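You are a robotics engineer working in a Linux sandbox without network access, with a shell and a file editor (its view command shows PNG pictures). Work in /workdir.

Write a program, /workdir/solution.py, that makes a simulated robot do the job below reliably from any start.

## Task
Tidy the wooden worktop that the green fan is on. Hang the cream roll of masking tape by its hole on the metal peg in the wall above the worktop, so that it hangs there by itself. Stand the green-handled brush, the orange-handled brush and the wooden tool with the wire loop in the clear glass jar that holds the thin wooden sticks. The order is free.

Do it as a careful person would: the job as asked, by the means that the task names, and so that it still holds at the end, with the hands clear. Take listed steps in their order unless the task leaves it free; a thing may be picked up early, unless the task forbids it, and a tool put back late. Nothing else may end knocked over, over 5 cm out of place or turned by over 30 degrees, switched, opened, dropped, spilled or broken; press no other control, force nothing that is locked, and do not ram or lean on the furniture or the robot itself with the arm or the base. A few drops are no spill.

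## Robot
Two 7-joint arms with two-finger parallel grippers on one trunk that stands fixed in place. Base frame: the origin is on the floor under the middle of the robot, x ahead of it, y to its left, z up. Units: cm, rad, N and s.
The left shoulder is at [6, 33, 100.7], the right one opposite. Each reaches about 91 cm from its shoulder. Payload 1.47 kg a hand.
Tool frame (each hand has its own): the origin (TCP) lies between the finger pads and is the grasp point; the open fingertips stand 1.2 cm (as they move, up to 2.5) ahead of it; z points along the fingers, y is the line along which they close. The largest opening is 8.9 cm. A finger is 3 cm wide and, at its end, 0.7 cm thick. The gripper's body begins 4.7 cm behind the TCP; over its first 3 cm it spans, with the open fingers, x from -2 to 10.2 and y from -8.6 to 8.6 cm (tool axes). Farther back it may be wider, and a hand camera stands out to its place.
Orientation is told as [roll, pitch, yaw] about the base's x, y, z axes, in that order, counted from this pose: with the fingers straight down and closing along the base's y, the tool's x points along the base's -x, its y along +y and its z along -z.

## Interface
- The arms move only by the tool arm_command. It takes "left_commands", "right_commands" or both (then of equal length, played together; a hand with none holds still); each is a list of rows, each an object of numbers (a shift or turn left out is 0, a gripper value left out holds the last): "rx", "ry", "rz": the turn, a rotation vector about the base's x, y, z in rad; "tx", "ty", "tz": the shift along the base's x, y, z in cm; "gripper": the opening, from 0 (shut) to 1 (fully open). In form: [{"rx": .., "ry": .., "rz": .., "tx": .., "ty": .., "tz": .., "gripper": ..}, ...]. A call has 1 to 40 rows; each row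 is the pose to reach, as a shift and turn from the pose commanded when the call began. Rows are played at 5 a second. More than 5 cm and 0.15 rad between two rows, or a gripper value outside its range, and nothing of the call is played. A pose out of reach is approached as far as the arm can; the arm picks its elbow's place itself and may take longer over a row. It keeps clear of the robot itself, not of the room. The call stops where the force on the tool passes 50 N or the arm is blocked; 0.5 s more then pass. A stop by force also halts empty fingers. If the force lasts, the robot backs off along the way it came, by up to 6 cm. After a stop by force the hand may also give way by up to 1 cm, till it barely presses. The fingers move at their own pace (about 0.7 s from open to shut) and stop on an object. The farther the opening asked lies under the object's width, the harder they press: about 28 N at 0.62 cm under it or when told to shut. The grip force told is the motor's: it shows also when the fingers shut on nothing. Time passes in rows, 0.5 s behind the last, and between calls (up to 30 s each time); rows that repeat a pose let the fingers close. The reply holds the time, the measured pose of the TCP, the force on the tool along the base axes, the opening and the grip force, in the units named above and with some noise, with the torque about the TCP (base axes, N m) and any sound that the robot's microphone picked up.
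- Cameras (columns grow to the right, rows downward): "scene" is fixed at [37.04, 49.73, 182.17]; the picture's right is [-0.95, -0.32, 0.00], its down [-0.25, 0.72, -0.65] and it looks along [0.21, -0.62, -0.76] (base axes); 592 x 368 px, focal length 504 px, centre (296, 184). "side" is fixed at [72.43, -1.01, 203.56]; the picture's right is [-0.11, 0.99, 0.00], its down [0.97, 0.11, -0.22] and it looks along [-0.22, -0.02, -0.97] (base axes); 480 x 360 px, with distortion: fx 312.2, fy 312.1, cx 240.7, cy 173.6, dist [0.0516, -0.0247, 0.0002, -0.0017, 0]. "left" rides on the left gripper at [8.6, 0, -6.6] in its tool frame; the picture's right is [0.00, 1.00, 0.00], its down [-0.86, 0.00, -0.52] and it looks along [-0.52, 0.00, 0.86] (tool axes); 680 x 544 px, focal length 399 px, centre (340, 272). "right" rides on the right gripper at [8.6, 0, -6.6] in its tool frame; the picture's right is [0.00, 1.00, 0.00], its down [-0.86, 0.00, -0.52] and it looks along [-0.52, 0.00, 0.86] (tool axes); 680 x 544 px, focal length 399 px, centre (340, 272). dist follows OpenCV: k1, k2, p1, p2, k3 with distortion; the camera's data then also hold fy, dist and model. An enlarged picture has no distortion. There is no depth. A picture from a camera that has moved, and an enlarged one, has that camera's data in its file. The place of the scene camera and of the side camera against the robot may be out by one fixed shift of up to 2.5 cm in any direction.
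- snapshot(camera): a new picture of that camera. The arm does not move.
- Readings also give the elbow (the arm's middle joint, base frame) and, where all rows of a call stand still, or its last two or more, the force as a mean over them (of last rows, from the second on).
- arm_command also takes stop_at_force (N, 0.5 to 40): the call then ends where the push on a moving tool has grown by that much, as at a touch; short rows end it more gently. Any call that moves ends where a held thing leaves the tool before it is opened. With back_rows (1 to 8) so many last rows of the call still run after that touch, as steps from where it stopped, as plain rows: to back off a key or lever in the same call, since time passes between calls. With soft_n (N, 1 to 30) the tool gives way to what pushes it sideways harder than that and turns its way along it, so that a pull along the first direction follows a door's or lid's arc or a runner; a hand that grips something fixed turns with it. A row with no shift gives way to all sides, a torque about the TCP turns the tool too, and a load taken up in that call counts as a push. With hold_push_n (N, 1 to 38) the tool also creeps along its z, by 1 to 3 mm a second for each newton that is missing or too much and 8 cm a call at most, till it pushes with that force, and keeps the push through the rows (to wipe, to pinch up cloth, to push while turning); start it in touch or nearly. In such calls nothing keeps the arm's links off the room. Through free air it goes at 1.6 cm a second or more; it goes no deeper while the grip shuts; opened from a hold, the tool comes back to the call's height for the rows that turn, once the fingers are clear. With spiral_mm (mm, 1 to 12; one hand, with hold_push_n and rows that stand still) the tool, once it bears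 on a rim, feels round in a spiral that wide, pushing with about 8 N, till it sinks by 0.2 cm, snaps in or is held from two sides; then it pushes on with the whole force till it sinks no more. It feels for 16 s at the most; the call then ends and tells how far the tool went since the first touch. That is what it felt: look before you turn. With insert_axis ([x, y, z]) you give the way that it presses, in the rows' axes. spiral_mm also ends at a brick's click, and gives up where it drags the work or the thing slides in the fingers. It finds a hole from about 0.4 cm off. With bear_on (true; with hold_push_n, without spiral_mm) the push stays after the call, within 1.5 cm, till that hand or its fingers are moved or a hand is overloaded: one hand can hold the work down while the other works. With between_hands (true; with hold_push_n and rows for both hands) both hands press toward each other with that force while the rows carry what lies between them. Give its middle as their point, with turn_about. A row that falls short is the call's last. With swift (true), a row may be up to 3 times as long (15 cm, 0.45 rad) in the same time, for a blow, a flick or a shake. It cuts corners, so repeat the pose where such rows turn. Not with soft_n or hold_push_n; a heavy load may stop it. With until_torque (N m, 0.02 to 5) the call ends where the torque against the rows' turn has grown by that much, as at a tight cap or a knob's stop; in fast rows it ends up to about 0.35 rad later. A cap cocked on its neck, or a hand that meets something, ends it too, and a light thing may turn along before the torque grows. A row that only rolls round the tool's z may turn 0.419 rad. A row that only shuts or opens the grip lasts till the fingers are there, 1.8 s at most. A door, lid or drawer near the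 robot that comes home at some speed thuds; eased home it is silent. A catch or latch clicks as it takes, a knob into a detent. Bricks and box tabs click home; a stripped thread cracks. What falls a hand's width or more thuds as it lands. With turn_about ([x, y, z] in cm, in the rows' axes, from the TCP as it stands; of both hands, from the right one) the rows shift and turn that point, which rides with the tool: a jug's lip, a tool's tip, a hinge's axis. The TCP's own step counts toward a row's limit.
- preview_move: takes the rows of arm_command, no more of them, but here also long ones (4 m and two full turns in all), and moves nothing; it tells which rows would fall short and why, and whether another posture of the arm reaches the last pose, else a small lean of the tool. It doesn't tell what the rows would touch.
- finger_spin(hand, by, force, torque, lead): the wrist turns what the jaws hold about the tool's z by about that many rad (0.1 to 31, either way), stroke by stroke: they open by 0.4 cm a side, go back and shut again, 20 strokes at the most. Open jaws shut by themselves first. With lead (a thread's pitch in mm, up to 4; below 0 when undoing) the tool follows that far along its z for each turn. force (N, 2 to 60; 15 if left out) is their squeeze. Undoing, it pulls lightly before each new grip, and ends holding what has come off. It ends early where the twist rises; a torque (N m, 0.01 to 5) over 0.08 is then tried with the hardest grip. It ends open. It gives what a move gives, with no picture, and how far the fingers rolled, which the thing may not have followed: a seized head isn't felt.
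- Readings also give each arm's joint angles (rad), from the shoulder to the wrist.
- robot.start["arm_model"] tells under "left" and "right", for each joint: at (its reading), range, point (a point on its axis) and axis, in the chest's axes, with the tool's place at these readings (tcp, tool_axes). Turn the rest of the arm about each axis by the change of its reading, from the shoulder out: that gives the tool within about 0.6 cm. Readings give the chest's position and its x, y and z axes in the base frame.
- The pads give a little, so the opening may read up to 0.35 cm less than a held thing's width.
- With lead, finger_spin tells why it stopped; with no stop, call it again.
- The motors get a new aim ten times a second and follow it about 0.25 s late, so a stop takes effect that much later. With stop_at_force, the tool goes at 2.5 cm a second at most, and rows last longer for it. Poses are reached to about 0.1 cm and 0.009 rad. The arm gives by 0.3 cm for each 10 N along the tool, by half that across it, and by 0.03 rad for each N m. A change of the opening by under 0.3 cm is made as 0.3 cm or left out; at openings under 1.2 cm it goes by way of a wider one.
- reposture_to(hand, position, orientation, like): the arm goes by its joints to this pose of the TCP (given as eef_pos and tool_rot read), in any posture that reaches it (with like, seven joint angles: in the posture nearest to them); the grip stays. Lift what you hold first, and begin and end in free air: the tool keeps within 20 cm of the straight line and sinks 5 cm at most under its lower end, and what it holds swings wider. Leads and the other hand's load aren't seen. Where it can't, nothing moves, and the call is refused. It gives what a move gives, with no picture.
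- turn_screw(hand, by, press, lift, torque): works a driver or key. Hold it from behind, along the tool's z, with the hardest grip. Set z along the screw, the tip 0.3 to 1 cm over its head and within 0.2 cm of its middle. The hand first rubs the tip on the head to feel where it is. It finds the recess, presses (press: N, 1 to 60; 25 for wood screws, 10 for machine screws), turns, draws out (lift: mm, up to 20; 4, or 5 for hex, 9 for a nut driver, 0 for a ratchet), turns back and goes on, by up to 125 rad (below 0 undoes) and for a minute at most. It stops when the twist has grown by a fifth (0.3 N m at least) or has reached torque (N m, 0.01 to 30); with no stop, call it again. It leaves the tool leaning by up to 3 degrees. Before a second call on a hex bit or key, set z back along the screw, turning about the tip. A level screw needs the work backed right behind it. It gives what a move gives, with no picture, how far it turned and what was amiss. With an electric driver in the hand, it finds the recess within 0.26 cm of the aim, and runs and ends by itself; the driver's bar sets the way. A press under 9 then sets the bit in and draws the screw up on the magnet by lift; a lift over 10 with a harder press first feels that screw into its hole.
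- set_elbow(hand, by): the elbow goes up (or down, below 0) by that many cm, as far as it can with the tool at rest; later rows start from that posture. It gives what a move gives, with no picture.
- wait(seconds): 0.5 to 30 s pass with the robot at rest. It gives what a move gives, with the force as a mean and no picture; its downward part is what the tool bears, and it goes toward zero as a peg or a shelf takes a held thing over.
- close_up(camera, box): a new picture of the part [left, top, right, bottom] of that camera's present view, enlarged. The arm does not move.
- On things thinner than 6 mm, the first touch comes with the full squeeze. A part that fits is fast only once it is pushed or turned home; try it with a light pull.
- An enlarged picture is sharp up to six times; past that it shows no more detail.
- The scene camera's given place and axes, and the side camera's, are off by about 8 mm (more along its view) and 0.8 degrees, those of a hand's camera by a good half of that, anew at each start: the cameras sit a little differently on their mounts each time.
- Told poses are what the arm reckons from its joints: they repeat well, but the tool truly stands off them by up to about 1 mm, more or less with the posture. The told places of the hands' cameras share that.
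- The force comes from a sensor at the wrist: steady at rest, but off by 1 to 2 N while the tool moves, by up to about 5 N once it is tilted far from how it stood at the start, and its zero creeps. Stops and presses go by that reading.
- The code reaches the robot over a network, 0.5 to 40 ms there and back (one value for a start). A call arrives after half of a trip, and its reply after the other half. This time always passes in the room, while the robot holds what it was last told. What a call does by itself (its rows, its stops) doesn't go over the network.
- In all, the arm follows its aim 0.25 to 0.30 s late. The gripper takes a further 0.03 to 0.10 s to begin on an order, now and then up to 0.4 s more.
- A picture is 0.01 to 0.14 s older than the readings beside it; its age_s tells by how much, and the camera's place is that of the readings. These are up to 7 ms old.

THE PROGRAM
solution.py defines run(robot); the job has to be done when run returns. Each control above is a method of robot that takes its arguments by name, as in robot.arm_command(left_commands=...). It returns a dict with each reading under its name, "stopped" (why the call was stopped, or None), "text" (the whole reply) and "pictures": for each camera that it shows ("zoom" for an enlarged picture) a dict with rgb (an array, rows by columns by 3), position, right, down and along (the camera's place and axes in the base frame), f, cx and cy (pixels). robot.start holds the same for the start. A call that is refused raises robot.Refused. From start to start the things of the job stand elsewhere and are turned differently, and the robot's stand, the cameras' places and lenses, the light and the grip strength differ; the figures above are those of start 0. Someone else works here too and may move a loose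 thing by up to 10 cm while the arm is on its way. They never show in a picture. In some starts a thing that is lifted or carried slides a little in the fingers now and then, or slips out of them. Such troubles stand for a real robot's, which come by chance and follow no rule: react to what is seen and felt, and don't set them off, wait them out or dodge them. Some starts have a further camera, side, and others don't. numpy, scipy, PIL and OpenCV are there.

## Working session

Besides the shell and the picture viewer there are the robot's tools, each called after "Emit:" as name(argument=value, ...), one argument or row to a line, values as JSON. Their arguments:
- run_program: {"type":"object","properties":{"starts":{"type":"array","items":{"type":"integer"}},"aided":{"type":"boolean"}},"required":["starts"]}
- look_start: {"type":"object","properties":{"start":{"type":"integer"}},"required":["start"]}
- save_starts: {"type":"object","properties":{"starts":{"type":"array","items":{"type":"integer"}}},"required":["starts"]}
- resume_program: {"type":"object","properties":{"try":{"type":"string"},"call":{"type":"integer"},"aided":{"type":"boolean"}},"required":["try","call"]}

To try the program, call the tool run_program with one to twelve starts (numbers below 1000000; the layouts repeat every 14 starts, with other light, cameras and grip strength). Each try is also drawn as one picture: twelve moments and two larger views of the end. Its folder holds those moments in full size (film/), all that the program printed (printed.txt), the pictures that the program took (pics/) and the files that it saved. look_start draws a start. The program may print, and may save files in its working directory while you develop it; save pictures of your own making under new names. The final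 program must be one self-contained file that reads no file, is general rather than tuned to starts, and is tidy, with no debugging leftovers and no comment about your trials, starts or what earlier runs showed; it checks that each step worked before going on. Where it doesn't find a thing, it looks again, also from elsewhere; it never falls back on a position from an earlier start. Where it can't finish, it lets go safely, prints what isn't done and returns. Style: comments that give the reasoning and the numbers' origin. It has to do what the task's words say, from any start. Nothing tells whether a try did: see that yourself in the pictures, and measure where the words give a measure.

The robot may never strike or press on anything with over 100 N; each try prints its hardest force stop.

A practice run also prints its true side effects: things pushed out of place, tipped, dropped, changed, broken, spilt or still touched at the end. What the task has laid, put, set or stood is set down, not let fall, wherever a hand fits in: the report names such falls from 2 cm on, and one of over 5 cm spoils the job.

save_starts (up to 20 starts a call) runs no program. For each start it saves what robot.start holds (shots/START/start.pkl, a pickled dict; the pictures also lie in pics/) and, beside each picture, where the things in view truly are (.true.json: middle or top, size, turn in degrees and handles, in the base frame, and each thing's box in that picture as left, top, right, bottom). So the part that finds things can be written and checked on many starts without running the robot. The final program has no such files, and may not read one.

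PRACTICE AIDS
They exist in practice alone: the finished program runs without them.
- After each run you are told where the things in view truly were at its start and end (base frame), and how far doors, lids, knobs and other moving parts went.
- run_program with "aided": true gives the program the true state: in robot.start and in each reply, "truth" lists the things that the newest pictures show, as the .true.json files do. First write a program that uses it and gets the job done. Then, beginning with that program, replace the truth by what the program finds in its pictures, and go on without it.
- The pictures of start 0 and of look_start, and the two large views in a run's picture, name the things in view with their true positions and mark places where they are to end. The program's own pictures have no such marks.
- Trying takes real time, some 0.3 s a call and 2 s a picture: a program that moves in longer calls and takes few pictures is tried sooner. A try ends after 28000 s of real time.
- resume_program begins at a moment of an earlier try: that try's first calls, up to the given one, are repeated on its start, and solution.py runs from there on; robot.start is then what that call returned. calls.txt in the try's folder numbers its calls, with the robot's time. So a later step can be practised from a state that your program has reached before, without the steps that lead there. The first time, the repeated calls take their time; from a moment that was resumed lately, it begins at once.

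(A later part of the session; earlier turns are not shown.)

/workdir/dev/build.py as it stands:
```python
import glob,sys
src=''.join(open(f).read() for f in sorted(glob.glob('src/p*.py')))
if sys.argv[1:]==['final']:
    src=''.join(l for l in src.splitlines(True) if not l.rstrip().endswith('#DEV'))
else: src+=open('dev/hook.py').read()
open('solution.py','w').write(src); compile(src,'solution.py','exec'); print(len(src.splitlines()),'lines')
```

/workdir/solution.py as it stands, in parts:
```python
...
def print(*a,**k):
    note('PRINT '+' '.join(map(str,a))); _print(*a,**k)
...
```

Emit:
run_program(
  starts=[19,1018,1019,1020,1021],
)

```text
start 19: the program ran to its end; ended at 616 s after 333 calls; force stops 0; side effects: none; picture: runs/033_start19/film.png
truly, at the start (base frame, cm): masking tape roll middle [53.8, -32.0, 87.9], turned -90.0 degrees; wall peg top [81.5, -5.0, 127.5], turned -90.0 degrees; worn green brush middle [42.4, -24.8, 87.3], turned 90.0 degrees; stick jar top [49.8, -51.0, 87.5], turned -90.0 degrees; worn orange brush middle [54.6, -2.8, 87.3], turned 8.0 degrees; wire loop tool middle [57.8, -46.1, 87.4], turned -90.0 degrees; tap spout middle [71.7, 32.5, 113.0], turned to 0.0 degrees (shut 0.0, open 60.0)
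truly, at the end (base frame, cm): masking tape roll middle [81.9, -5.0, 123.4], turned -91.0 degrees; wall peg top [81.5, -5.0, 127.5], turned -90.0 degrees; worn green brush middle [50.0, -51.8, 94.8], turned 93.0 degrees; stick jar top [49.8, -51.0, 87.5], turned -90.0 degrees; worn orange brush middle [50.1, -51.1, 95.2], turned 76.0 degrees; wire loop tool middle [48.6, -50.4, 93.1], turned -134.0 degrees; fan rotor middle [67.8, -15.0, 100.5], turned to -0.0 degrees (shut 0.0, open 360.0); wooden dowel middle [48.7, -51.4, 94.4], turned -161.0 degrees; wooden dowel middle [49.1, -51.6, 94.4], turned -159.0 degrees; wooden dowel middle [49.3, -52.7, 95.0], turned -156.0 degrees; wooden dowel middle [50.2, -52.2, 94.4], turned -37.0 degrees; stick jar middle [49.8, -51.0, 92.3], turned -90.0 degrees; small drying fan middle [68.0, -15.0, 98.0], turned -90.0 degrees; small rings drawer middle [70.5, -39.7, 93.6], slid to 0.0 (shut 0.0, open 8.5); dial middle [37.0, -53.0, 91.8], turned to 0.0 degrees (shut 0.0, open 355.0); fan switch middle [64.2, -14.3, 89.6], slid to 0.0 (shut 0.0, open 1.4)
truly, parts that move: tap spout turns from 0 (shut) to 60 (open) degrees: 0 at the start, 0 to 0 on the way, 0 at the end; fan rotor turns from 0 (shut) to 360 (open) degrees: -0 at the start, -0 to -0 on the way, -0 at the end; dial turns from 0 (shut) to 355 (open) degrees: 0 at the start, 0 to 0 on the way, 0 at the end; small rings drawer slides from 0 (shut) to 85 (open) mm: 0 at the start, 0 to 0 on the way, 0 at the end; fan switch slides from 0 (shut) to 14 (open) mm: 0 at the start, 0 to 0 on the way, 0 at the end; small beads drawer slides from 0 (shut) to 85 (open) mm: 0 at the start, 0 to 0 on the way, 0 at the end; small bells drawer slides from 0 (shut) to 85 (open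) mm: 0 at the start, 0 to 0 on the way, 0 at the end; small hooks drawer slides from 0 (shut) to 85 (open) mm: 0 at the start, 0 to 0 on the way, 0 at the end

start 1018: the program ran to its end; ended at 602 s after 339 calls; force stops 0; side effects: none; picture: runs/033_start1018/film.png
truly, at the start (base frame, cm): masking tape roll middle [58.8, -22.0, 87.9], turned -90.0 degrees; wall peg top [86.5, 5.0, 127.5], turned -90.0 degrees; worn green brush middle [58.1, -4.6, 87.3], turned 71.0 degrees; stick jar top [54.8, -41.0, 87.5], turned -90.0 degrees; worn orange brush middle [41.3, -4.6, 87.3], turned 79.0 degrees; wire loop tool middle [62.5, -32.4, 87.4], turned -36.0 degrees
truly, at the end (base frame, cm): masking tape roll middle [85.5, 4.9, 123.6], turned -69.0 degrees; wall peg top [86.5, 5.0, 127.5], turned -90.0 degrees; worn green brush middle [54.8, -41.8, 94.9], turned 70.0 degrees; stick jar top [54.8, -41.0, 87.5], turned -90.0 degrees; worn orange brush middle [54.3, -41.4, 95.0], turned 67.0 degrees; wire loop tool middle [55.9, -41.1, 93.0], turned -103.0 degrees; fan rotor middle [72.8, -5.0, 100.5], turned to -0.0 degrees (shut 0.0, open 360.0); wooden dowel middle [53.7, -41.3, 94.4], turned -164.0 degrees; wooden dowel middle [54.0, -41.6, 94.3], turned -162.0 degrees; wooden dowel middle [54.3, -42.7, 95.0], turned -156.0 degrees; wooden dowel middle [55.1, -42.2, 94.4], turned -37.0 degrees; stick jar middle [54.8, -41.0, 92.3], turned -90.0 degrees; small drying fan middle [73.0, -5.0, 98.0], turned -90.0 degrees; small rings drawer middle [75.5, -29.7, 93.6], slid to 0.0 (shut 0.0, open 8.5); dial middle [42.0, -43.0, 91.8], turned to 0.0 degrees (shut 0.0, open 355.0); wooden bead middle [72.3, -35.6, 93.1], turned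 -90.0 degrees
truly, parts that move: fan rotor turns from 0 (shut) to 360 (open) degrees: -0 at the start, -0 to -0 on the way, -0 at the end; fan switch slides from 0 (shut) to 14 (open) mm: 0 at the start, 0 to 0 on the way, 0 at the end; small rings drawer slides from 0 (shut) to 85 (open) mm: 0 at the start, 0 to 0 on the way, 0 at the end; tap spout turns from 0 (shut) to 60 (open) degrees: 0 at the start, 0 to 0 on the way, 0 at the end; small beads drawer slides from 0 (shut) to 85 (open) mm: 0 at the start, 0 to 0 on the way, 0 at the end; dial turns from 0 (shut) to 355 (open) degrees: 0 at the start, 0 to 0 on the way, 0 at the end; small bells drawer slides from 0 (shut) to 85 (open) mm: 0 at the start, 0 to 0 on the way, 0 at the end; small hooks drawer slides from 0 (shut) to 85 (open) mm: 0 at the start, 0 to 0 on the way, 0 at the end
Setback with the roll of tape: the roll is no longer where it was seen

start 1019: the program ran to its end; ended at 554 s after 309 calls; force stops 0; side effects: none; picture: runs/033_start1019/film.png
truly, at the start (base frame, cm): masking tape roll middle [53.8, -22.0, 87.9], turned -90.0 degrees; wall peg top [81.5, 5.0, 127.5], turned -90.0 degrees; worn green brush middle [52.4, 5.1, 87.3], turned -104.0 degrees; stick jar top [49.8, -41.0, 87.5], turned -90.0 degrees; worn orange brush middle [32.2, -3.6, 87.3], turned 160.0 degrees; wire loop tool middle [37.6, -33.2, 87.4], turned -28.0 degrees
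truly, at the end (base frame, cm): masking tape roll middle [81.8, 5.0, 123.5], turned -84.0 degrees; wall peg top [81.5, 5.0, 127.5], turned -90.0 degrees; worn green brush middle [49.7, -41.7, 94.9], turned 67.0 degrees; stick jar top [49.8, -41.0, 87.5], turned -90.0 degrees; worn orange brush middle [49.2, -41.2, 95.0], turned 59.0 degrees; wire loop tool middle [48.8, -40.1, 93.0], turned -130.0 degrees; fan rotor middle [67.8, -5.0, 100.5], turned to -0.0 degrees (shut 0.0, open 360.0); wooden dowel middle [48.7, -41.3, 94.4], turned -159.0 degrees; wooden dowel middle [49.0, -41.6, 94.4], turned -158.0 degrees; wooden dowel middle [49.3, -42.6, 95.0], turned -156.0 degrees; wooden dowel middle [50.2, -42.2, 94.4], turned -38.0 degrees; key ring middle [67.3, -28.8, 92.7], turned -90.0 degrees; stick jar middle [49.8, -41.0, 92.3], turned -90.0 degrees; small drying fan middle [68.0, -5.0, 98.0], turned -90.0 degrees; small rings drawer middle [70.5, -29.7, 93.6], slid to 0.0 (shut 0.0, open 8.5); dial middle [37.0, -43.0, 91.8], turned to 0.0 degrees (shut 0.0, open 355.0)
truly, parts that move: fan rotor turns from 0 (shut) to 360 (open) degrees: -0 at the start, -0 to -0 on the way, -0 at the end; dial turns from 0 (shut) to 355 (open) degrees: 0 at the start, 0 to 0 on the way, 0 at the end; small rings drawer slides from 0 (shut) to 85 (open) mm: 0 at the start, 0 to 0 on the way, 0 at the end; fan switch slides from 0 (shut) to 14 (open) mm: 0 at the start, 0 to 0 on the way, 0 at the end; tap spout turns from 0 (shut) to 60 (open) degrees: 0 at the start, 0 to 0 on the way, 0 at the end; small beads drawer slides from 0 (shut) to 85 (open) mm: 0 at the start, 0 to 0 on the way, 0 at the end; small bells drawer slides from 0 (shut) to 85 (open) mm: 0 at the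 start, 0 to 0 on the way, 0 at the end; top drawer slides from 0 (shut) to 445 (open) mm: 0 at the start, 0 to 0 on the way, 0 at the end

start 1020: the program ran to its end; ended at 597 s after 333 calls; force stops 0; side effects: none; picture: runs/033_start1020/film.png
truly, at the start (base frame, cm): masking tape roll middle [48.8, -27.0, 87.9], turned -90.0 degrees; wall peg top [76.5, 0.0, 127.5], turned -90.0 degrees; worn green brush middle [36.0, 2.7, 87.3], turned -13.0 degrees; stick jar top [44.8, -46.0, 87.5], turned -90.0 degrees; worn orange brush middle [51.5, -4.1, 87.3], turned -116.0 degrees; wire loop tool middle [62.0, -25.0, 87.4], turned -177.0 degrees; tap spout middle [66.7, 37.5, 113.0], turned to 0.0 degrees (shut 0.0, open 60.0)
truly, at the end (base frame, cm): masking tape roll middle [76.7, 0.0, 123.5], turned -88.0 degrees; wall peg top [76.5, 0.0, 127.5], turned -90.0 degrees; worn green brush middle [44.8, -47.0, 94.8], turned 64.0 degrees; stick jar top [44.8, -46.0, 87.5], turned -90.0 degrees; worn orange brush middle [44.3, -46.5, 95.0], turned 60.0 degrees; wire loop tool middle [46.3, -46.2, 93.1], turned -89.0 degrees; fan rotor middle [62.8, -10.0, 100.5], turned to -0.0 degrees (shut 0.0, open 360.0); wooden dowel middle [43.7, -46.3, 94.4], turned -170.0 degrees; wooden dowel middle [44.0, -46.6, 94.4], turned -169.0 degrees; wooden dowel middle [44.3, -47.7, 95.0], turned -158.0 degrees; wooden dowel middle [45.2, -47.3, 94.4], turned -35.0 degrees; stick jar middle [44.8, -46.0, 92.3], turned -90.0 degrees; small drying fan middle [63.0, -10.0, 98.0], turned -90.0 degrees; small rings drawer middle [65.5, -34.7, 93.6], slid to 0.0 (shut 0.0, open 8.5); dial middle [32.0, -48.0, 91.8], turned to 0.0 degrees (shut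 0.0, open 355.0); small drying fan plug middle [78.8, -24.0, 103.0], turned -90.0 degrees
truly, parts that move: tap spout turns from 0 (shut) to 60 (open) degrees: 0 at the start, 0 to 0 on the way, 0 at the end; fan rotor turns from 0 (shut) to 360 (open) degrees: -0 at the start, -0 to -0 on the way, -0 at the end; fan switch slides from 0 (shut) to 14 (open) mm: 0 at the start, 0 to 0 on the way, 0 at the end; dial turns from 0 (shut) to 355 (open) degrees: 0 at the start, 0 to 0 on the way, 0 at the end; small rings drawer slides from 0 (shut) to 85 (open) mm: 0 at the start, 0 to 0 on the way, 0 at the end; small beads drawer slides from 0 (shut) to 85 (open) mm: 0 at the start, 0 to 0 on the way, 0 at the end; small bells drawer slides from 0 (shut) to 85 (open) mm: 0 at the start, 0 to 0 on the way, 0 at the end; small hooks drawer slides from 0 (shut) to 85 (open) mm: 0 at the start, 0 to 0 on the way, 0 at the end

start 1021: the program ran to its end; ended at 491 s after 280 calls; force stops 0; side effects: none; picture: runs/033_start1021/film.png
truly, at the start (base frame, cm): masking tape roll middle [53.8, -22.0, 87.9], turned -90.0 degrees; wall peg top [81.5, 5.0, 127.5], turned -90.0 degrees; worn green brush middle [42.3, 5.0, 87.3], turned 82.0 degrees; stick jar top [49.8, -41.0, 87.5], turned -90.0 degrees; worn orange brush middle [44.7, -14.1, 87.3], turned -78.0 degrees; wire loop tool middle [52.0, -31.9, 87.4], turned 174.0 degrees; tap spout middle [71.7, 42.5, 113.0], turned to 0.0 degrees (shut 0.0, open 60.0)
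truly, at the end (base frame, cm): masking tape roll middle [81.9, 4.9, 123.4], turned -86.0 degrees; wall peg top [81.5, 5.0, 127.5], turned -90.0 degrees; worn green brush middle [50.2, -40.8, 95.4], turned 73.0 degrees; stick jar top [49.8, -41.0, 87.5], turned -90.0 degrees; worn orange brush middle [50.0, -40.1, 95.4], turned 49.0 degrees; wire loop tool middle [49.6, -40.3, 93.1], turned -103.0 degrees; fan rotor middle [67.8, -5.0, 100.5], turned to -0.0 degrees (shut 0.0, open 360.0); wooden dowel middle [48.8, -41.1, 94.4], turned -162.0 degrees; wooden dowel middle [48.9, -41.5, 94.3], turned -162.0 degrees; wooden dowel middle [49.3, -42.6, 95.0], turned -156.0 degrees; wooden dowel middle [50.2, -42.1, 94.4], turned -39.0 degrees; stick jar middle [49.8, -41.0, 92.3], turned -90.0 degrees; small drying fan middle [68.0, -5.0, 98.0], turned -90.0 degrees; small rings drawer middle [70.5, -29.7, 93.6], slid to 0.0 (shut 0.0, open 8.5); dial middle [37.0, -43.0, 91.8], turned to 0.0 degrees (shut 0.0, open 355.0); fan switch middle [64.2, -4.3, 89.6], slid to 0.0 (shut 0.0, open 1.4)
truly, parts that move: tap spout turns from 0 (shut) to 60 (open) degrees: 0 at the start, 0 to 0 on the way, 0 at the end; fan rotor turns from 0 (shut) to 360 (open) degrees: -0 at the start, -0 to -0 on the way, -0 at the end; dial turns from 0 (shut) to 355 (open) degrees: 0 at the start, 0 to 0 on the way, 0 at the end; small rings drawer slides from 0 (shut) to 85 (open) mm: 0 at the start, 0 to 0 on the way, 0 at the end; fan switch slides from 0 (shut) to 14 (open) mm: 0 at the start, 0 to 0 on the way, 0 at the end; small beads drawer slides from 0 (shut) to 85 (open) mm: 0 at the start, 0 to 0 on the way, 0 at the end; small bells drawer slides from 0 (shut) to 85 (open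) mm: 0 at the start, 0 to 0 on the way, 0 at the end; small hooks drawer slides from 0 (shut) to 85 (open) mm: 0 at the start, 0 to 0 on the way, 0 at the end
```

```bash
cd /workdir && for d in runs/033_start*; do echo "== $d"; grep -E "ODD|PRESS|left elbow|STOP|EXCEPTION|PRINT| end:" $d/log.txt | cut -c1-200 | head -8; done; python dev/build.py final; cmp solution.py dev/final_v4.py && echo "final restored"; python -c "print([(s,s%14) for s in (840008,840009,851222,851223,862405,873603,884804,895998,907203,918405,929604,940806)])"
```

```text
== runs/033_start1018
    0 c1 v-1 left elbow reposture_to: at=[-3.3,32.8,128.99] tcp=[18.18,32.95,137.26]
   83 c52 v14 PRINT Setback with the roll of tape: the roll is no longer where it was seen: 
  602 c339 v87 end: real=837.83 relbow_min=[-13.91,-56.19,111.6] relbow_max=[29.3,-17.91,130.51]
== runs/033_start1019
    0 c1 v-1 left elbow reposture_to: at=[-3.52,32.89,128.9] tcp=[18.16,33.04,137.27]
  554 c309 v72 end: real=801.88 relbow_min=[-17.9,-53.19,117.1] relbow_max=[25.5,-18.2,130.51]
== runs/033_start1020
    0 c1 v-1 left elbow reposture_to: at=[-3.5,32.98,128.91] tcp=[18.14,32.96,137.23]
  597 c333 v82 end: real=872.02 relbow_min=[-19.51,-56.31,102.29] relbow_max=[21.37,-12.79,130.52]
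== runs/033_start1021
    0 c1 v-1 left elbow reposture_to: at=[-3.4,33.1,128.9] tcp=[18.11,32.98,137.27]
  491 c280 v69 end: real=724.52 relbow_min=[-17.79,-55.21,117.4] relbow_max=[25.09,-10.81,130.51]
== runs/033_start19
    0 c1 v-1 left elbow reposture_to: at=[-3.3,32.79,129.01] tcp=[18.13,33.0,137.23]
  616 c333 v76 end: real=891.01 relbow_min=[-19.08,-61.1,103.89] relbow_max=[25.7,-6.1,130.51]
1593 lines
final restored
[(840008, 8), (840009, 9), (851222, 8), (851223, 9), (862405, 5), (873603, 3), (884804, 4), (895998, 12), (907203, 3), (918405, 5), (929604, 4), (940806, 6)]
```

Emit:
run_program(
  starts=[840008,840009,851222,851223,862405,873603,884804,895998,907210,918402,929607,940806],
)

```text
start 840008: the program ran to its end; ended at 682 s after 370 calls; force stops 0; side effects: none; picture: runs/034_start840008/film.png
truly, at the start (base frame, cm): masking tape roll middle [53.8, -22.0, 87.9], turned -90.0 degrees; wall peg top [81.5, 5.0, 127.5], turned -90.0 degrees; worn green brush middle [51.8, 5.7, 87.3], turned -168.0 degrees; stick jar top [49.8, -41.0, 87.5], turned -90.0 degrees; worn orange brush middle [31.1, -8.8, 87.3], turned 134.0 degrees; wire loop tool middle [40.5, -22.5, 87.4], turned -82.0 degrees
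truly, at the end (base frame, cm): masking tape roll middle [81.5, 5.1, 123.4], turned -87.0 degrees; wall peg top [81.5, 5.0, 127.5], turned -90.0 degrees; worn green brush middle [50.0, -41.8, 94.8], turned 91.0 degrees; stick jar top [49.8, -41.0, 87.5], turned -90.0 degrees; worn orange brush middle [50.3, -41.2, 95.1], turned 84.0 degrees; wire loop tool middle [51.1, -41.1, 93.1], turned -87.0 degrees; fan rotor middle [67.8, -5.0, 100.5], turned to -0.0 degrees (shut 0.0, open 360.0); wooden dowel middle [48.7, -41.3, 94.4], turned -164.0 degrees; wooden dowel middle [49.0, -41.6, 94.3], turned -163.0 degrees; wooden dowel middle [49.3, -42.7, 95.0], turned -156.0 degrees; wooden dowel middle [50.1, -42.2, 94.4], turned -37.0 degrees; stick jar middle [49.8, -41.0, 92.3], turned -90.0 degrees; small drying fan middle [68.0, -5.0, 98.0], turned -90.0 degrees; small rings drawer middle [70.5, -29.7, 93.6], slid to 0.0 (shut 0.0, open 8.5); dial middle [37.0, -43.0, 91.8], turned to 0.0 degrees (shut 0.0, open 355.0); wooden bead middle [67.3, -35.6, 93.1], turned -90.0 degrees
truly, parts that move: fan rotor turns from 0 (shut) to 360 (open) degrees: -0 at the start, -0 to -0 on the way, -0 at the end; fan switch slides from 0 (shut) to 14 (open) mm: 0 at the start, 0 to 0 on the way, 0 at the end; dial turns from 0 (shut) to 355 (open) degrees: 0 at the start, 0 to 0 on the way, 0 at the end; small rings drawer slides from 0 (shut) to 85 (open) mm: 0 at the start, 0 to 0 on the way, 0 at the end; tap spout turns from 0 (shut) to 60 (open) degrees: 0 at the start, 0 to 0 on the way, 0 at the end; small beads drawer slides from 0 (shut) to 85 (open) mm: 0 at the start, 0 to 0 on the way, 0 at the end; small bells drawer slides from 0 (shut) to 85 (open) mm: 0 at the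 start, 0 to 0 on the way, 0 at the end; small hooks drawer slides from 0 (shut) to 85 (open) mm: 0 at the start, 0 to 0 on the way, 0 at the end

start 840009: the program ran to its end; ended at 784 s after 429 calls; force stops 0; side effects: none; picture: runs/034_start840009/film.png
truly, at the start (base frame, cm): masking tape roll middle [53.8, -22.0, 87.9], turned -90.0 degrees; wall peg top [81.5, 5.0, 127.5], turned -90.0 degrees; worn green brush middle [36.5, -9.6, 87.3], turned -173.0 degrees; stick jar top [49.8, -41.0, 87.5], turned -90.0 degrees; worn orange brush middle [54.7, -5.1, 87.3], turned 77.0 degrees; wire loop tool middle [55.8, -32.9, 87.4], turned 18.0 degrees; tap spout middle [71.7, 42.5, 113.0], turned to 0.0 degrees (shut 0.0, open 60.0)
truly, at the end (base frame, cm): masking tape roll middle [81.7, 5.0, 123.5], turned -90.0 degrees; wall peg top [81.5, 5.0, 127.5], turned -90.0 degrees; worn green brush middle [48.2, -40.7, 95.1], turned 32.0 degrees; stick jar top [49.8, -41.0, 87.5], turned -90.0 degrees; worn orange brush middle [49.1, -41.0, 95.0], turned 28.0 degrees; wire loop tool middle [49.6, -39.9, 93.1], turned -137.0 degrees; fan rotor middle [67.8, -5.0, 100.5], turned to -0.0 degrees (shut 0.0, open 360.0); wooden dowel middle [48.7, -41.2, 94.4], turned -159.0 degrees; wooden dowel middle [49.0, -41.5, 94.4], turned -159.0 degrees; wooden dowel middle [49.3, -42.6, 95.0], turned -156.0 degrees; wooden dowel middle [50.2, -42.2, 94.4], turned -39.0 degrees; stick jar middle [49.8, -41.0, 92.3], turned -90.0 degrees; small drying fan middle [68.0, -5.0, 98.0], turned -90.0 degrees; small rings drawer middle [70.5, -29.7, 93.6], slid to 0.0 (shut 0.0, open 8.5); dial middle [37.0, -43.0, 91.8], turned to 0.0 degrees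 (shut 0.0, open 355.0); small drying fan plug middle [83.8, -19.0, 103.0], turned -90.0 degrees
truly, parts that move: tap spout turns from 0 (shut) to 60 (open) degrees: 0 at the start, 0 to 0 on the way, 0 at the end; fan rotor turns from 0 (shut) to 360 (open) degrees: -0 at the start, -0 to -0 on the way, -0 at the end; fan switch slides from 0 (shut) to 14 (open) mm: 0 at the start, 0 to 0 on the way, 0 at the end; small rings drawer slides from 0 (shut) to 85 (open) mm: 0 at the start, 0 to 0 on the way, 0 at the end; dial turns from 0 (shut) to 355 (open) degrees: 0 at the start, 0 to 0 on the way, 0 at the end; small beads drawer slides from 0 (shut) to 85 (open) mm: 0 at the start, 0 to 0 on the way, 0 at the end; small bells drawer slides from 0 (shut) to 85 (open) mm: 0 at the start, 0 to 0 on the way, 0 at the end; small hooks drawer slides from 0 (shut) to 85 (open) mm: 0 at the start, 0 to 0 on the way, 0 at the end
Setback with the roll of tape: the roll is no longer where it was seen
Setback with the wire loop tool: the arm fell short of its pose

start 851222: the program ran to its end; ended at 649 s after 347 calls; force stops 0; side effects: none; picture: runs/034_start851222/film.png
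truly, at the start (base frame, cm): masking tape roll middle [53.8, -22.0, 87.9], turned -90.0 degrees; wall peg top [81.5, 5.0, 127.5], turned -90.0 degrees; worn green brush middle [51.8, 5.7, 87.3], turned -168.0 degrees; stick jar top [49.8, -41.0, 87.5], turned -90.0 degrees; worn orange brush middle [31.1, -8.8, 87.3], turned 134.0 degrees; wire loop tool middle [40.5, -22.5, 87.4], turned -82.0 degrees
truly, at the end (base frame, cm): masking tape roll middle [81.8, 4.9, 123.4], turned -85.0 degrees; wall peg top [81.5, 5.0, 127.5], turned -90.0 degrees; worn green brush middle [49.9, -41.7, 94.9], turned 94.0 degrees; stick jar top [49.8, -41.0, 87.5], turned -90.0 degrees; worn orange brush middle [50.1, -39.9, 95.5], turned 77.0 degrees; wire loop tool middle [50.7, -41.0, 93.0], turned -93.0 degrees; fan rotor middle [67.8, -5.0, 100.5], turned to -0.0 degrees (shut 0.0, open 360.0); wooden dowel middle [48.7, -41.3, 94.4], turned -162.0 degrees; wooden dowel middle [49.1, -41.6, 94.3], turned -160.0 degrees; wooden dowel middle [49.3, -42.7, 95.0], turned -156.0 degrees; wooden dowel middle [50.1, -42.2, 94.4], turned -37.0 degrees; key ring middle [67.3, -28.8, 92.7], turned -90.0 degrees; stick jar middle [49.8, -41.0, 92.3], turned -90.0 degrees; small drying fan middle [68.0, -5.0, 98.0], turned -90.0 degrees; small rings drawer middle [70.5, -29.7, 93.6], slid to 0.0 (shut 0.0, open 8.5); dial middle [37.0, -43.0, 91.8], turned to 0.0 degrees (shut 0.0, open 355.0)
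truly, parts that move: fan rotor turns from 0 (shut) to 360 (open) degrees: -0 at the start, -0 to -0 on the way, -0 at the end; fan switch slides from 0 (shut) to 14 (open) mm: 0 at the start, 0 to 0 on the way, 0 at the end; dial turns from 0 (shut) to 355 (open) degrees: 0 at the start, 0 to 0 on the way, 0 at the end; small rings drawer slides from 0 (shut) to 85 (open) mm: 0 at the start, 0 to 0 on the way, 0 at the end; tap spout turns from 0 (shut) to 60 (open) degrees: 0 at the start, 0 to 0 on the way, 0 at the end; small beads drawer slides from 0 (shut) to 85 (open) mm: 0 at the start, 0 to 0 on the way, 0 at the end; small bells drawer slides from 0 (shut) to 85 (open) mm: 0 at the start, 0 to 0 on the way, 0 at the end; top drawer slides from 0 (shut) to 445 (open) mm: 0 at the start, 0 to 0 on the way, 0 at the end

start 851223: the program ran to its end; ended at 676 s after 358 calls; force stops 0; side effects: none; picture: runs/034_start851223/film.png
truly, at the start (base frame, cm): masking tape roll middle [53.8, -22.0, 87.9], turned -90.0 degrees; wall peg top [81.5, 5.0, 127.5], turned -90.0 degrees; worn green brush middle [36.5, -9.6, 87.3], turned -173.0 degrees; stick jar top [49.8, -41.0, 87.5], turned -90.0 degrees; worn orange brush middle [54.7, -5.1, 87.3], turned 77.0 degrees; wire loop tool middle [55.8, -32.9, 87.4], turned 18.0 degrees; tap spout middle [71.7, 42.5, 113.0], turned to 0.0 degrees (shut 0.0, open 60.0)
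truly, at the end (base frame, cm): masking tape roll middle [81.6, 4.9, 123.5], turned -84.0 degrees; wall peg top [81.5, 5.0, 127.5], turned -90.0 degrees; worn green brush middle [50.0, -41.9, 94.9], turned 83.0 degrees; stick jar top [49.8, -41.0, 87.5], turned -90.0 degrees; worn orange brush middle [49.5, -41.5, 95.0], turned 84.0 degrees; wire loop tool middle [51.1, -41.0, 93.0], turned -84.0 degrees; fan rotor middle [67.8, -5.0, 100.5], turned to -0.0 degrees (shut 0.0, open 360.0); wooden dowel middle [48.7, -41.3, 94.4], turned -162.0 degrees; wooden dowel middle [49.0, -41.6, 94.3], turned -162.0 degrees; wooden dowel middle [49.3, -42.7, 95.0], turned -157.0 degrees; wooden dowel middle [50.2, -42.3, 94.4], turned -36.0 degrees; stick jar middle [49.8, -41.0, 92.3], turned -90.0 degrees; small drying fan middle [68.0, -5.0, 98.0], turned -90.0 degrees; small rings drawer middle [70.5, -29.7, 93.6], slid to 0.0 (shut 0.0, open 8.5); dial middle [37.0, -43.0, 91.8], turned to 0.0 degrees (shut 0.0, open 355.0); small drying fan plug middle [83.8, -19.0, 103.0], turned -90.0 degrees
truly, parts that move: tap spout turns from 0 (shut) to 60 (open) degrees: 0 at the start, 0 to 0 on the way, 0 at the end; fan rotor turns from 0 (shut) to 360 (open) degrees: -0 at the start, -0 to -0 on the way, -0 at the end; fan switch slides from 0 (shut) to 14 (open) mm: 0 at the start, 0 to 0 on the way, 0 at the end; small rings drawer slides from 0 (shut) to 85 (open) mm: 0 at the start, 0 to 0 on the way, 0 at the end; dial turns from 0 (shut) to 355 (open) degrees: 0 at the start, 0 to 0 on the way, 0 at the end; small beads drawer slides from 0 (shut) to 85 (open) mm: 0 at the start, 0 to 0 on the way, 0 at the end; small bells drawer slides from 0 (shut) to 85 (open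) mm: 0 at the start, 0 to 0 on the way, 0 at the end; small hooks drawer slides from 0 (shut) to 85 (open) mm: 0 at the start, 0 to 0 on the way, 0 at the end

start 862405: the program ran to its end; ended at 627 s after 329 calls; force stops 0; side effects: none; picture: runs/034_start862405/film.png
truly, at the start (base frame, cm): masking tape roll middle [53.8, -32.0, 87.9], turned -90.0 degrees; wall peg top [81.5, -5.0, 127.5], turned -90.0 degrees; worn green brush middle [42.4, -24.8, 87.3], turned 90.0 degrees; stick jar top [49.8, -51.0, 87.5], turned -90.0 degrees; worn orange brush middle [54.6, -2.8, 87.3], turned 8.0 degrees; wire loop tool middle [57.8, -46.1, 87.4], turned -90.0 degrees; tap spout middle [71.7, 32.5, 113.0], turned to 0.0 degrees (shut 0.0, open 60.0)
truly, at the end (base frame, cm): masking tape roll middle [81.3, -5.1, 123.5], turned -84.0 degrees; wall peg top [81.5, -5.0, 127.5], turned -90.0 degrees; worn green brush middle [50.0, -51.9, 94.9], turned 83.0 degrees; stick jar top [49.8, -51.0, 87.5], turned -90.0 degrees; worn orange brush middle [49.5, -51.5, 95.0], turned 80.0 degrees; wire loop tool middle [51.0, -50.9, 93.0], turned -84.0 degrees; fan rotor middle [67.8, -15.0, 100.5], turned to -0.0 degrees (shut 0.0, open 360.0); wooden dowel middle [48.7, -51.4, 94.4], turned -162.0 degrees; wooden dowel middle [49.1, -51.6, 94.3], turned -159.0 degrees; wooden dowel middle [49.3, -52.7, 95.0], turned -156.0 degrees; wooden dowel middle [50.2, -52.2, 94.4], turned -38.0 degrees; stick jar middle [49.8, -51.0, 92.3], turned -90.0 degrees; small drying fan middle [68.0, -15.0, 98.0], turned -90.0 degrees; small rings drawer middle [70.5, -39.7, 93.6], slid to 0.0 (shut 0.0, open 8.5); dial middle [37.0, -53.0, 91.8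], turned to 0.0 degrees (shut 0.0, open 355.0); fan switch middle [64.2, -14.3, 89.6], slid to 0.0 (shut 0.0, open 1.4)
truly, parts that move: tap spout turns from 0 (shut) to 60 (open) degrees: 0 at the start, 0 to 0 on the way, 0 at the end; fan rotor turns from 0 (shut) to 360 (open) degrees: -0 at the start, -0 to -0 on the way, -0 at the end; fan switch slides from 0 (shut) to 14 (open) mm: 0 at the start, 0 to 0 on the way, 0 at the end; small rings drawer slides from 0 (shut) to 85 (open) mm: 0 at the start, 0 to 0 on the way, 0 at the end; dial turns from 0 (shut) to 355 (open) degrees: 0 at the start, 0 to 0 on the way, 0 at the end; small beads drawer slides from 0 (shut) to 85 (open) mm: 0 at the start, 0 to 0 on the way, 0 at the end; small bells drawer slides from 0 (shut) to 85 (open) mm: 0 at the start, 0 to 0 on the way, 0 at the end; small hooks drawer slides from 0 (shut) to 85 (open) mm: 0 at the start, 0 to 0 on the way, 0 at the end

start 873603: the program ran to its end; ended at 611 s after 323 calls; force stops 0; side effects: none; picture: runs/034_start873603/film.png
truly, at the start (base frame, cm): masking tape roll middle [53.8, -22.0, 87.9], turned -90.0 degrees; wall peg top [81.5, 5.0, 127.5], turned -90.0 degrees; worn green brush middle [36.4, 6.2, 87.3], turned -177.0 degrees; stick jar top [49.8, -41.0, 87.5], turned -90.0 degrees; worn orange brush middle [64.1, 7.6, 87.3], turned 168.0 degrees; wire loop tool middle [59.2, -37.9, 87.4], turned 70.0 degrees; tap spout middle [71.7, 42.5, 113.0], turned to 0.0 degrees (shut 0.0, open 60.0)
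truly, at the end (base frame, cm): masking tape roll middle [81.7, 4.9, 123.4], turned -85.0 degrees; wall peg top [81.5, 5.0, 127.5], turned -90.0 degrees; worn green brush middle [49.6, -41.6, 95.1], turned 72.0 degrees; stick jar top [49.8, -41.0, 87.5], turned -90.0 degrees; worn orange brush middle [49.8, -40.9, 95.2], turned 69.0 degrees; wire loop tool middle [48.8, -40.2, 93.0], turned -132.0 degrees; fan rotor middle [67.8, -5.0, 100.5], turned to -0.0 degrees (shut 0.0, open 360.0); wooden dowel middle [48.7, -41.5, 94.5], turned -161.0 degrees; wooden dowel middle [49.1, -41.7, 94.3], turned -157.0 degrees; wooden dowel middle [49.3, -42.7, 95.0], turned -157.0 degrees; wooden dowel middle [50.2, -42.3, 94.4], turned -36.0 degrees; stick jar middle [49.8, -41.0, 92.3], turned -90.0 degrees; small drying fan middle [68.0, -5.0, 98.0], turned -90.0 degrees; small rings drawer middle [70.5, -29.7, 93.6], slid to 0.0 (shut 0.0, open 8.5); dial middle [37.0, -43.0, 91.8], turned to 0.0 degrees (shut 0.0, open 355.0); small drying fan plug middle [83.8, -19.0, 103.0], turned -90.0 degrees
truly, parts that move: tap spout turns from 0 (shut) to 60 (open) degrees: 0 at the start, 0 to 0 on the way, 0 at the end; fan rotor turns from 0 (shut) to 360 (open) degrees: -0 at the start, -0 to -0 on the way, -0 at the end; dial turns from 0 (shut) to 355 (open) degrees: 0 at the start, 0 to 0 on the way, 0 at the end; small rings drawer slides from 0 (shut) to 85 (open) mm: 0 at the start, 0 to 0 on the way, 0 at the end; fan switch slides from 0 (shut) to 14 (open) mm: 0 at the start, 0 to 0 on the way, 0 at the end; small beads drawer slides from 0 (shut) to 85 (open) mm: 0 at the start, 0 to 0 on the way, 0 at the end; small bells drawer slides from 0 (shut) to 85 (open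) mm: 0 at the start, 0 to 0 on the way, 0 at the end; small hooks drawer slides from 0 (shut) to 85 (open) mm: 0 at the start, 0 to 0 on the way, 0 at the end

start 884804: the program ran to its end; ended at 611 s after 331 calls; force stops 0; side effects: none; picture: runs/034_start884804/film.png
truly, at the start (base frame, cm): masking tape roll middle [53.8, -27.0, 87.9], turned -90.0 degrees; wall peg top [81.5, 0.0, 127.5], turned -90.0 degrees; worn green brush middle [38.2, -11.0, 87.3], turned 168.0 degrees; stick jar top [49.8, -46.0, 87.5], turned -90.0 degrees; worn orange brush middle [48.7, -2.7, 87.3], turned 156.0 degrees; wire loop tool middle [53.8, -38.0, 87.4], turned -29.0 degrees; tap spout middle [71.7, 37.5, 113.0], turned to 0.0 degrees (shut 0.0, open 60.0)
truly, at the end (base frame, cm): masking tape roll middle [81.3, 0.0, 123.5], turned -82.0 degrees; wall peg top [81.5, 0.0, 127.5], turned -90.0 degrees; worn green brush middle [50.0, -46.9, 95.0], turned 85.0 degrees; stick jar top [49.8, -46.0, 87.5], turned -90.0 degrees; worn orange brush middle [50.8, -46.7, 95.0], turned 94.0 degrees; wire loop tool middle [49.4, -45.5, 93.0], turned -105.0 degrees; fan rotor middle [67.8, -10.0, 100.5], turned to -0.0 degrees (shut 0.0, open 360.0); wooden dowel middle [48.6, -46.4, 94.5], turned -161.0 degrees; wooden dowel middle [49.0, -46.7, 94.4], turned -159.0 degrees; wooden dowel middle [49.3, -47.7, 95.0], turned -157.0 degrees; wooden dowel middle [50.1, -47.3, 94.4], turned -36.0 degrees; stick jar middle [49.8, -46.0, 92.3], turned -90.0 degrees; small drying fan middle [68.0, -10.0, 98.0], turned -90.0 degrees; small rings drawer middle [70.5, -34.7, 93.6], slid to 0.0 (shut 0.0, open 8.5); dial middle [37.0, -48.0, 91.8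], turned to 0.0 degrees (shut 0.0, open 355.0); fan switch middle [64.2, -9.3, 89.6], slid to 0.0 (shut 0.0, open 1.4)
truly, parts that move: tap spout turns from 0 (shut) to 60 (open) degrees: 0 at the start, 0 to 0 on the way, 0 at the end; fan rotor turns from 0 (shut) to 360 (open) degrees: -0 at the start, -0 to -0 on the way, -0 at the end; fan switch slides from 0 (shut) to 14 (open) mm: 0 at the start, 0 to 0 on the way, 0 at the end; dial turns from 0 (shut) to 355 (open) degrees: 0 at the start, 0 to 0 on the way, 0 at the end; small rings drawer slides from 0 (shut) to 85 (open) mm: 0 at the start, 0 to 0 on the way, 0 at the end; small beads drawer slides from 0 (shut) to 85 (open) mm: 0 at the start, 0 to 0 on the way, 0 at the end; small bells drawer slides from 0 (shut) to 85 (open) mm: 0 at the start, 0 to 0 on the way, 0 at the end; small hooks drawer slides from 0 (shut) to 85 (open) mm: 0 at the start, 0 to 0 on the way, 0 at the end

start 895998: the program ran to its end; ended at 567 s after 298 calls; force stops 0; side effects: none; picture: runs/034_start895998/film.png
truly, at the start (base frame, cm): masking tape roll middle [48.8, -27.0, 87.9], turned -90.0 degrees; wall peg top [76.5, 0.0, 127.5], turned -90.0 degrees; worn green brush middle [36.0, 2.7, 87.3], turned -13.0 degrees; stick jar top [44.8, -46.0, 87.5], turned -90.0 degrees; worn orange brush middle [51.5, -4.1, 87.3], turned -116.0 degrees; wire loop tool middle [62.0, -25.0, 87.4], turned -177.0 degrees; tap spout middle [66.7, 37.5, 113.0], turned to 0.0 degrees (shut 0.0, open 60.0)
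truly, at the end (base frame, cm): masking tape roll middle [76.5, -0.1, 123.5], turned -85.0 degrees; wall peg top [76.5, 0.0, 127.5], turned -90.0 degrees; worn green brush middle [45.1, -46.9, 95.0], turned 87.0 degrees; stick jar top [44.8, -46.0, 87.5], turned -90.0 degrees; worn orange brush middle [45.3, -46.3, 95.1], turned 81.0 degrees; wire loop tool middle [44.2, -45.4, 93.0], turned -112.0 degrees; fan rotor middle [62.8, -10.0, 100.5], turned to -0.0 degrees (shut 0.0, open 360.0); wooden dowel middle [43.6, -46.4, 94.5], turned -161.0 degrees; wooden dowel middle [44.0, -46.7, 94.4], turned -159.0 degrees; wooden dowel middle [44.3, -47.7, 95.0], turned -157.0 degrees; wooden dowel middle [45.2, -47.3, 94.4], turned -35.0 degrees; stick jar middle [44.8, -46.0, 92.3], turned -90.0 degrees; small drying fan middle [63.0, -10.0, 98.0], turned -90.0 degrees; small rings drawer middle [65.5, -34.7, 93.6], slid to 0.0 (shut 0.0, open 8.5); dial middle [32.0, -48.0, 91.8], turned to 0.0 degrees (shut 0.0, open 355.0); small drying fan plug middle [78.8, -24.0, 103.0], turned -90.0 degrees
truly, parts that move: tap spout turns from 0 (shut) to 60 (open) degrees: 0 at the start, 0 to 0 on the way, 0 at the end; fan rotor turns from 0 (shut) to 360 (open) degrees: -0 at the start, -0 to -0 on the way, -0 at the end; fan switch slides from 0 (shut) to 14 (open) mm: 0 at the start, 0 to 0 on the way, 0 at the end; small rings drawer slides from 0 (shut) to 85 (open) mm: 0 at the start, 0 to 0 on the way, 0 at the end; dial turns from 0 (shut) to 355 (open) degrees: 0 at the start, 0 to 0 on the way, 0 at the end; small beads drawer slides from 0 (shut) to 85 (open) mm: 0 at the start, 0 to 0 on the way, 0 at the end; small bells drawer slides from 0 (shut) to 85 (open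) mm: 0 at the start, 0 to 0 on the way, 0 at the end; small hooks drawer slides from 0 (shut) to 85 (open) mm: 0 at the start, 0 to 0 on the way, 0 at the end

start 907210: the program ran to its end; ended at 475 s after 263 calls; force stops 0; side effects: none; picture: runs/034_start907210/film.png
truly, at the start (base frame, cm): masking tape roll middle [58.8, -22.0, 87.9], turned -90.0 degrees; wall peg top [86.5, 5.0, 127.5], turned -90.0 degrees; worn green brush middle [58.1, -4.6, 87.3], turned 71.0 degrees; stick jar top [54.8, -41.0, 87.5], turned -90.0 degrees; worn orange brush middle [41.3, -4.6, 87.3], turned 79.0 degrees; wire loop tool middle [62.5, -32.4, 87.4], turned -36.0 degrees
truly, at the end (base frame, cm): masking tape roll middle [85.5, 5.0, 123.6], turned -85.0 degrees; wall peg top [86.5, 5.0, 127.5], turned -90.0 degrees; worn green brush middle [56.5, -41.3, 95.1], turned 109.0 degrees; stick jar top [54.8, -41.0, 87.5], turned -90.0 degrees; worn orange brush middle [55.5, -40.1, 95.5], turned 95.0 degrees; wire loop tool middle [55.4, -40.9, 93.0], turned -65.0 degrees; fan rotor middle [72.8, -5.0, 100.5], turned to -0.0 degrees (shut 0.0, open 360.0); wooden dowel middle [53.5, -41.4, 94.5], turned -164.0 degrees; wooden dowel middle [54.0, -41.6, 94.4], turned -161.0 degrees; wooden dowel middle [54.3, -42.7, 95.0], turned -156.0 degrees; wooden dowel middle [55.1, -42.2, 94.4], turned -36.0 degrees; stick jar middle [54.8, -41.0, 92.3], turned -90.0 degrees; small drying fan middle [73.0, -5.0, 98.0], turned -90.0 degrees; small rings drawer middle [75.5, -29.7, 93.6], slid to 0.0 (shut 0.0, open 8.5); wooden bead middle [72.3, -35.6, 93.1], turned -90.0 degrees; dial middle [42.0, -43.0, 91.8], turned to 0.0 degrees (shut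 0.0, open 355.0)
truly, parts that move: fan rotor turns from 0 (shut) to 360 (open) degrees: -0 at the start, -0 to -0 on the way, -0 at the end; fan switch slides from 0 (shut) to 14 (open) mm: 0 at the start, 0 to 0 on the way, 0 at the end; small rings drawer slides from 0 (shut) to 85 (open) mm: 0 at the start, 0 to 0 on the way, 0 at the end; tap spout turns from 0 (shut) to 60 (open) degrees: 0 at the start, 0 to 0 on the way, 0 at the end; small beads drawer slides from 0 (shut) to 85 (open) mm: 0 at the start, 0 to 0 on the way, 0 at the end; dial turns from 0 (shut) to 355 (open) degrees: 0 at the start, 0 to 0 on the way, 0 at the end; small bells drawer slides from 0 (shut) to 85 (open) mm: 0 at the start, 0 to 0 on the way, 0 at the end; top drawer slides from 0 (shut) to 445 (open) mm: 0 at the start, 0 to 0 on the way, 0 at the end

start 918402: the program ran to its end; ended at 488 s after 261 calls; force stops 0; side effects: none; picture: runs/034_start918402/film.png
truly, at the start (base frame, cm): masking tape roll middle [53.8, -27.0, 87.9], turned -90.0 degrees; wall peg top [81.5, 0.0, 127.5], turned -90.0 degrees; worn green brush middle [44.9, -3.0, 87.3], turned 123.0 degrees; stick jar top [49.8, -46.0, 87.5], turned -90.0 degrees; worn orange brush middle [40.4, -19.9, 87.3], turned -108.0 degrees; wire loop tool middle [51.8, -35.7, 87.4], turned 178.0 degrees; tap spout middle [71.7, 37.5, 113.0], turned to 0.0 degrees (shut 0.0, open 60.0)
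truly, at the end (base frame, cm): masking tape roll middle [81.3, 0.0, 123.4], turned -79.0 degrees; wall peg top [81.5, 0.0, 127.5], turned -90.0 degrees; worn green brush middle [50.0, -46.8, 94.9], turned 76.0 degrees; stick jar top [49.8, -46.0, 87.5], turned -90.0 degrees; worn orange brush middle [49.5, -46.4, 95.0], turned 73.0 degrees; wire loop tool middle [48.8, -45.5, 93.1], turned -144.0 degrees; fan rotor middle [67.8, -10.0, 100.5], turned to -0.0 degrees (shut 0.0, open 360.0); wooden dowel middle [48.7, -46.3, 94.4], turned -158.0 degrees; wooden dowel middle [49.0, -46.6, 94.3], turned -156.0 degrees; wooden dowel middle [49.3, -47.6, 95.0], turned -156.0 degrees; wooden dowel middle [50.2, -47.2, 94.4], turned -39.0 degrees; stick jar middle [49.8, -46.0, 92.3], turned -90.0 degrees; small drying fan middle [68.0, -10.0, 98.0], turned -90.0 degrees; small rings drawer middle [70.5, -34.7, 93.6], slid to 0.0 (shut 0.0, open 8.5); dial middle [37.0, -48.0, 91.8], turned to 0.0 degrees (shut 0.0, open 355.0); small drying fan plug middle [83.8, -24.0, 103.0], turned -90.0 degrees
truly, parts that move: tap spout turns from 0 (shut) to 60 (open) degrees: 0 at the start, 0 to 0 on the way, 0 at the end; fan rotor turns from 0 (shut) to 360 (open) degrees: -0 at the start, -0 to -0 on the way, -0 at the end; fan switch slides from 0 (shut) to 14 (open) mm: 0 at the start, 0 to 0 on the way, 0 at the end; dial turns from 0 (shut) to 355 (open) degrees: 0 at the start, 0 to 0 on the way, 0 at the end; small rings drawer slides from 0 (shut) to 85 (open) mm: 0 at the start, 0 to 0 on the way, 0 at the end; small beads drawer slides from 0 (shut) to 85 (open) mm: 0 at the start, 0 to 0 on the way, 0 at the end; small bells drawer slides from 0 (shut) to 85 (open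) mm: 0 at the start, 0 to 0 on the way, 0 at the end; small hooks drawer slides from 0 (shut) to 85 (open) mm: 0 at the start, 0 to 0 on the way, 0 at the end

start 929607: the program ran to its end; ended at 626 s after 332 calls; force stops 0; side effects: none; picture: runs/034_start929607/film.png
truly, at the start (base frame, cm): masking tape roll middle [48.8, -27.0, 87.9], turned -90.0 degrees; wall peg top [76.5, 0.0, 127.5], turned -90.0 degrees; worn green brush middle [49.1, -9.0, 87.3], turned 133.0 degrees; stick jar top [44.8, -46.0, 87.5], turned -90.0 degrees; worn orange brush middle [40.0, 1.0, 87.3], turned 170.0 degrees; wire loop tool middle [60.9, -23.1, 87.4], turned -21.0 degrees; tap spout middle [66.7, 37.5, 113.0], turned to 0.0 degrees (shut 0.0, open 60.0)
truly, at the end (base frame, cm): masking tape roll middle [76.8, 0.0, 123.5], turned -88.0 degrees; wall peg top [76.5, 0.0, 127.5], turned -90.0 degrees; worn green brush middle [44.7, -46.9, 94.9], turned 61.0 degrees; stick jar top [44.8, -46.0, 87.5], turned -90.0 degrees; worn orange brush middle [44.2, -46.4, 95.0], turned 56.0 degrees; wire loop tool middle [43.7, -45.2, 93.0], turned -129.0 degrees; fan rotor middle [62.8, -10.0, 100.5], turned to -0.0 degrees (shut 0.0, open 360.0); wooden dowel middle [43.7, -46.4, 94.4], turned -160.0 degrees; wooden dowel middle [44.0, -46.6, 94.4], turned -158.0 degrees; wooden dowel middle [44.3, -47.7, 95.0], turned -156.0 degrees; wooden dowel middle [45.2, -47.2, 94.4], turned -37.0 degrees; stick jar middle [44.8, -46.0, 92.3], turned -90.0 degrees; small drying fan middle [63.0, -10.0, 98.0], turned -90.0 degrees; small rings drawer middle [65.5, -34.7, 93.6], slid to 0.0 (shut 0.0, open 8.5); dial middle [32.0, -48.0, 91.8],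 turned to 0.0 degrees (shut 0.0, open 355.0); fan switch middle [59.2, -9.3, 89.6], slid to 0.0 (shut 0.0, open 1.4)
truly, parts that move: tap spout turns from 0 (shut) to 60 (open) degrees: 0 at the start, 0 to 0 on the way, 0 at the end; fan rotor turns from 0 (shut) to 360 (open) degrees: -0 at the start, -0 to -0 on the way, -0 at the end; fan switch slides from 0 (shut) to 14 (open) mm: 0 at the start, 0 to 0 on the way, 0 at the end; dial turns from 0 (shut) to 355 (open) degrees: 0 at the start, 0 to 0 on the way, 0 at the end; small rings drawer slides from 0 (shut) to 85 (open) mm: 0 at the start, 0 to 0 on the way, 0 at the end; small beads drawer slides from 0 (shut) to 85 (open) mm: 0 at the start, 0 to 0 on the way, 0 at the end; small bells drawer slides from 0 (shut) to 85 (open) mm: 0 at the start, 0 to 0 on the way, 0 at the end; small hooks drawer slides from 0 (shut) to 85 (open) mm: 0 at the start, 0 to 0 on the way, 0 at the end

start 940806: the program ran to its end; ended at 671 s after 365 calls; force stops 0; side effects: none; picture: runs/034_start940806/film.png
truly, at the start (base frame, cm): masking tape roll middle [48.8, -22.0, 87.9], turned -90.0 degrees; wall peg top [76.5, 5.0, 127.5], turned -90.0 degrees; worn green brush middle [36.8, 4.6, 87.3], turned 90.0 degrees; stick jar top [44.8, -41.0, 87.5], turned -90.0 degrees; worn orange brush middle [50.8, -1.0, 87.3], turned 109.0 degrees; wire loop tool middle [50.5, -32.7, 87.4], turned -145.0 degrees; tap spout middle [66.7, 42.5, 113.0], turned to 0.0 degrees (shut 0.0, open 60.0)
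truly, at the end (base frame, cm): masking tape roll middle [76.8, 5.1, 123.4], turned -51.0 degrees; wall peg top [76.5, 5.0, 127.5], turned -90.0 degrees; worn green brush middle [45.0, -41.8, 94.9], turned 89.0 degrees; stick jar top [44.8, -41.0, 87.5], turned -90.0 degrees; worn orange brush middle [45.7, -41.7, 95.0], turned 93.0 degrees; wire loop tool middle [43.8, -40.3, 93.1], turned -124.0 degrees; fan rotor middle [62.8, -5.0, 100.5], turned to -0.0 degrees (shut 0.0, open 360.0); wooden dowel middle [43.7, -41.3, 94.4], turned -161.0 degrees; wooden dowel middle [44.0, -41.6, 94.4], turned -161.0 degrees; wooden dowel middle [44.3, -42.7, 95.0], turned -156.0 degrees; wooden dowel middle [45.2, -42.2, 94.4], turned -37.0 degrees; stick jar middle [44.8, -41.0, 92.3], turned -90.0 degrees; small drying fan middle [63.0, -5.0, 98.0], turned -90.0 degrees; small rings drawer middle [65.5, -29.7, 93.6], slid to 0.0 (shut 0.0, open 8.5); dial middle [32.0, -43.0, 91.8], turned to 0.0 degrees (shut 0.0, open 355.0); small drying fan plug middle [78.8, -19.0, 103.0], turned -90.0 degrees
truly, parts that move: tap spout turns from 0 (shut) to 60 (open) degrees: 0 at the start, 0 to 0 on the way, 0 at the end; fan rotor turns from 0 (shut) to 360 (open) degrees: -0 at the start, -0 to -0 on the way, -0 at the end; fan switch slides from 0 (shut) to 14 (open) mm: 0 at the start, 0 to 0 on the way, 0 at the end; dial turns from 0 (shut) to 355 (open) degrees: 0 at the start, 0 to 0 on the way, 0 at the end; small rings drawer slides from 0 (shut) to 85 (open) mm: 0 at the start, 0 to 0 on the way, 0 at the end; small beads drawer slides from 0 (shut) to 85 (open) mm: 0 at the start, 0 to 0 on the way, 0 at the end; small bells drawer slides from 0 (shut) to 85 (open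) mm: 0 at the start, 0 to 0 on the way, 0 at the end; small hooks drawer slides from 0 (shut) to 85 (open) mm: 0 at the start, 0 to 0 on the way, 0 at the end
Setback with the roll of tape: the roll is no longer where it was seen
```

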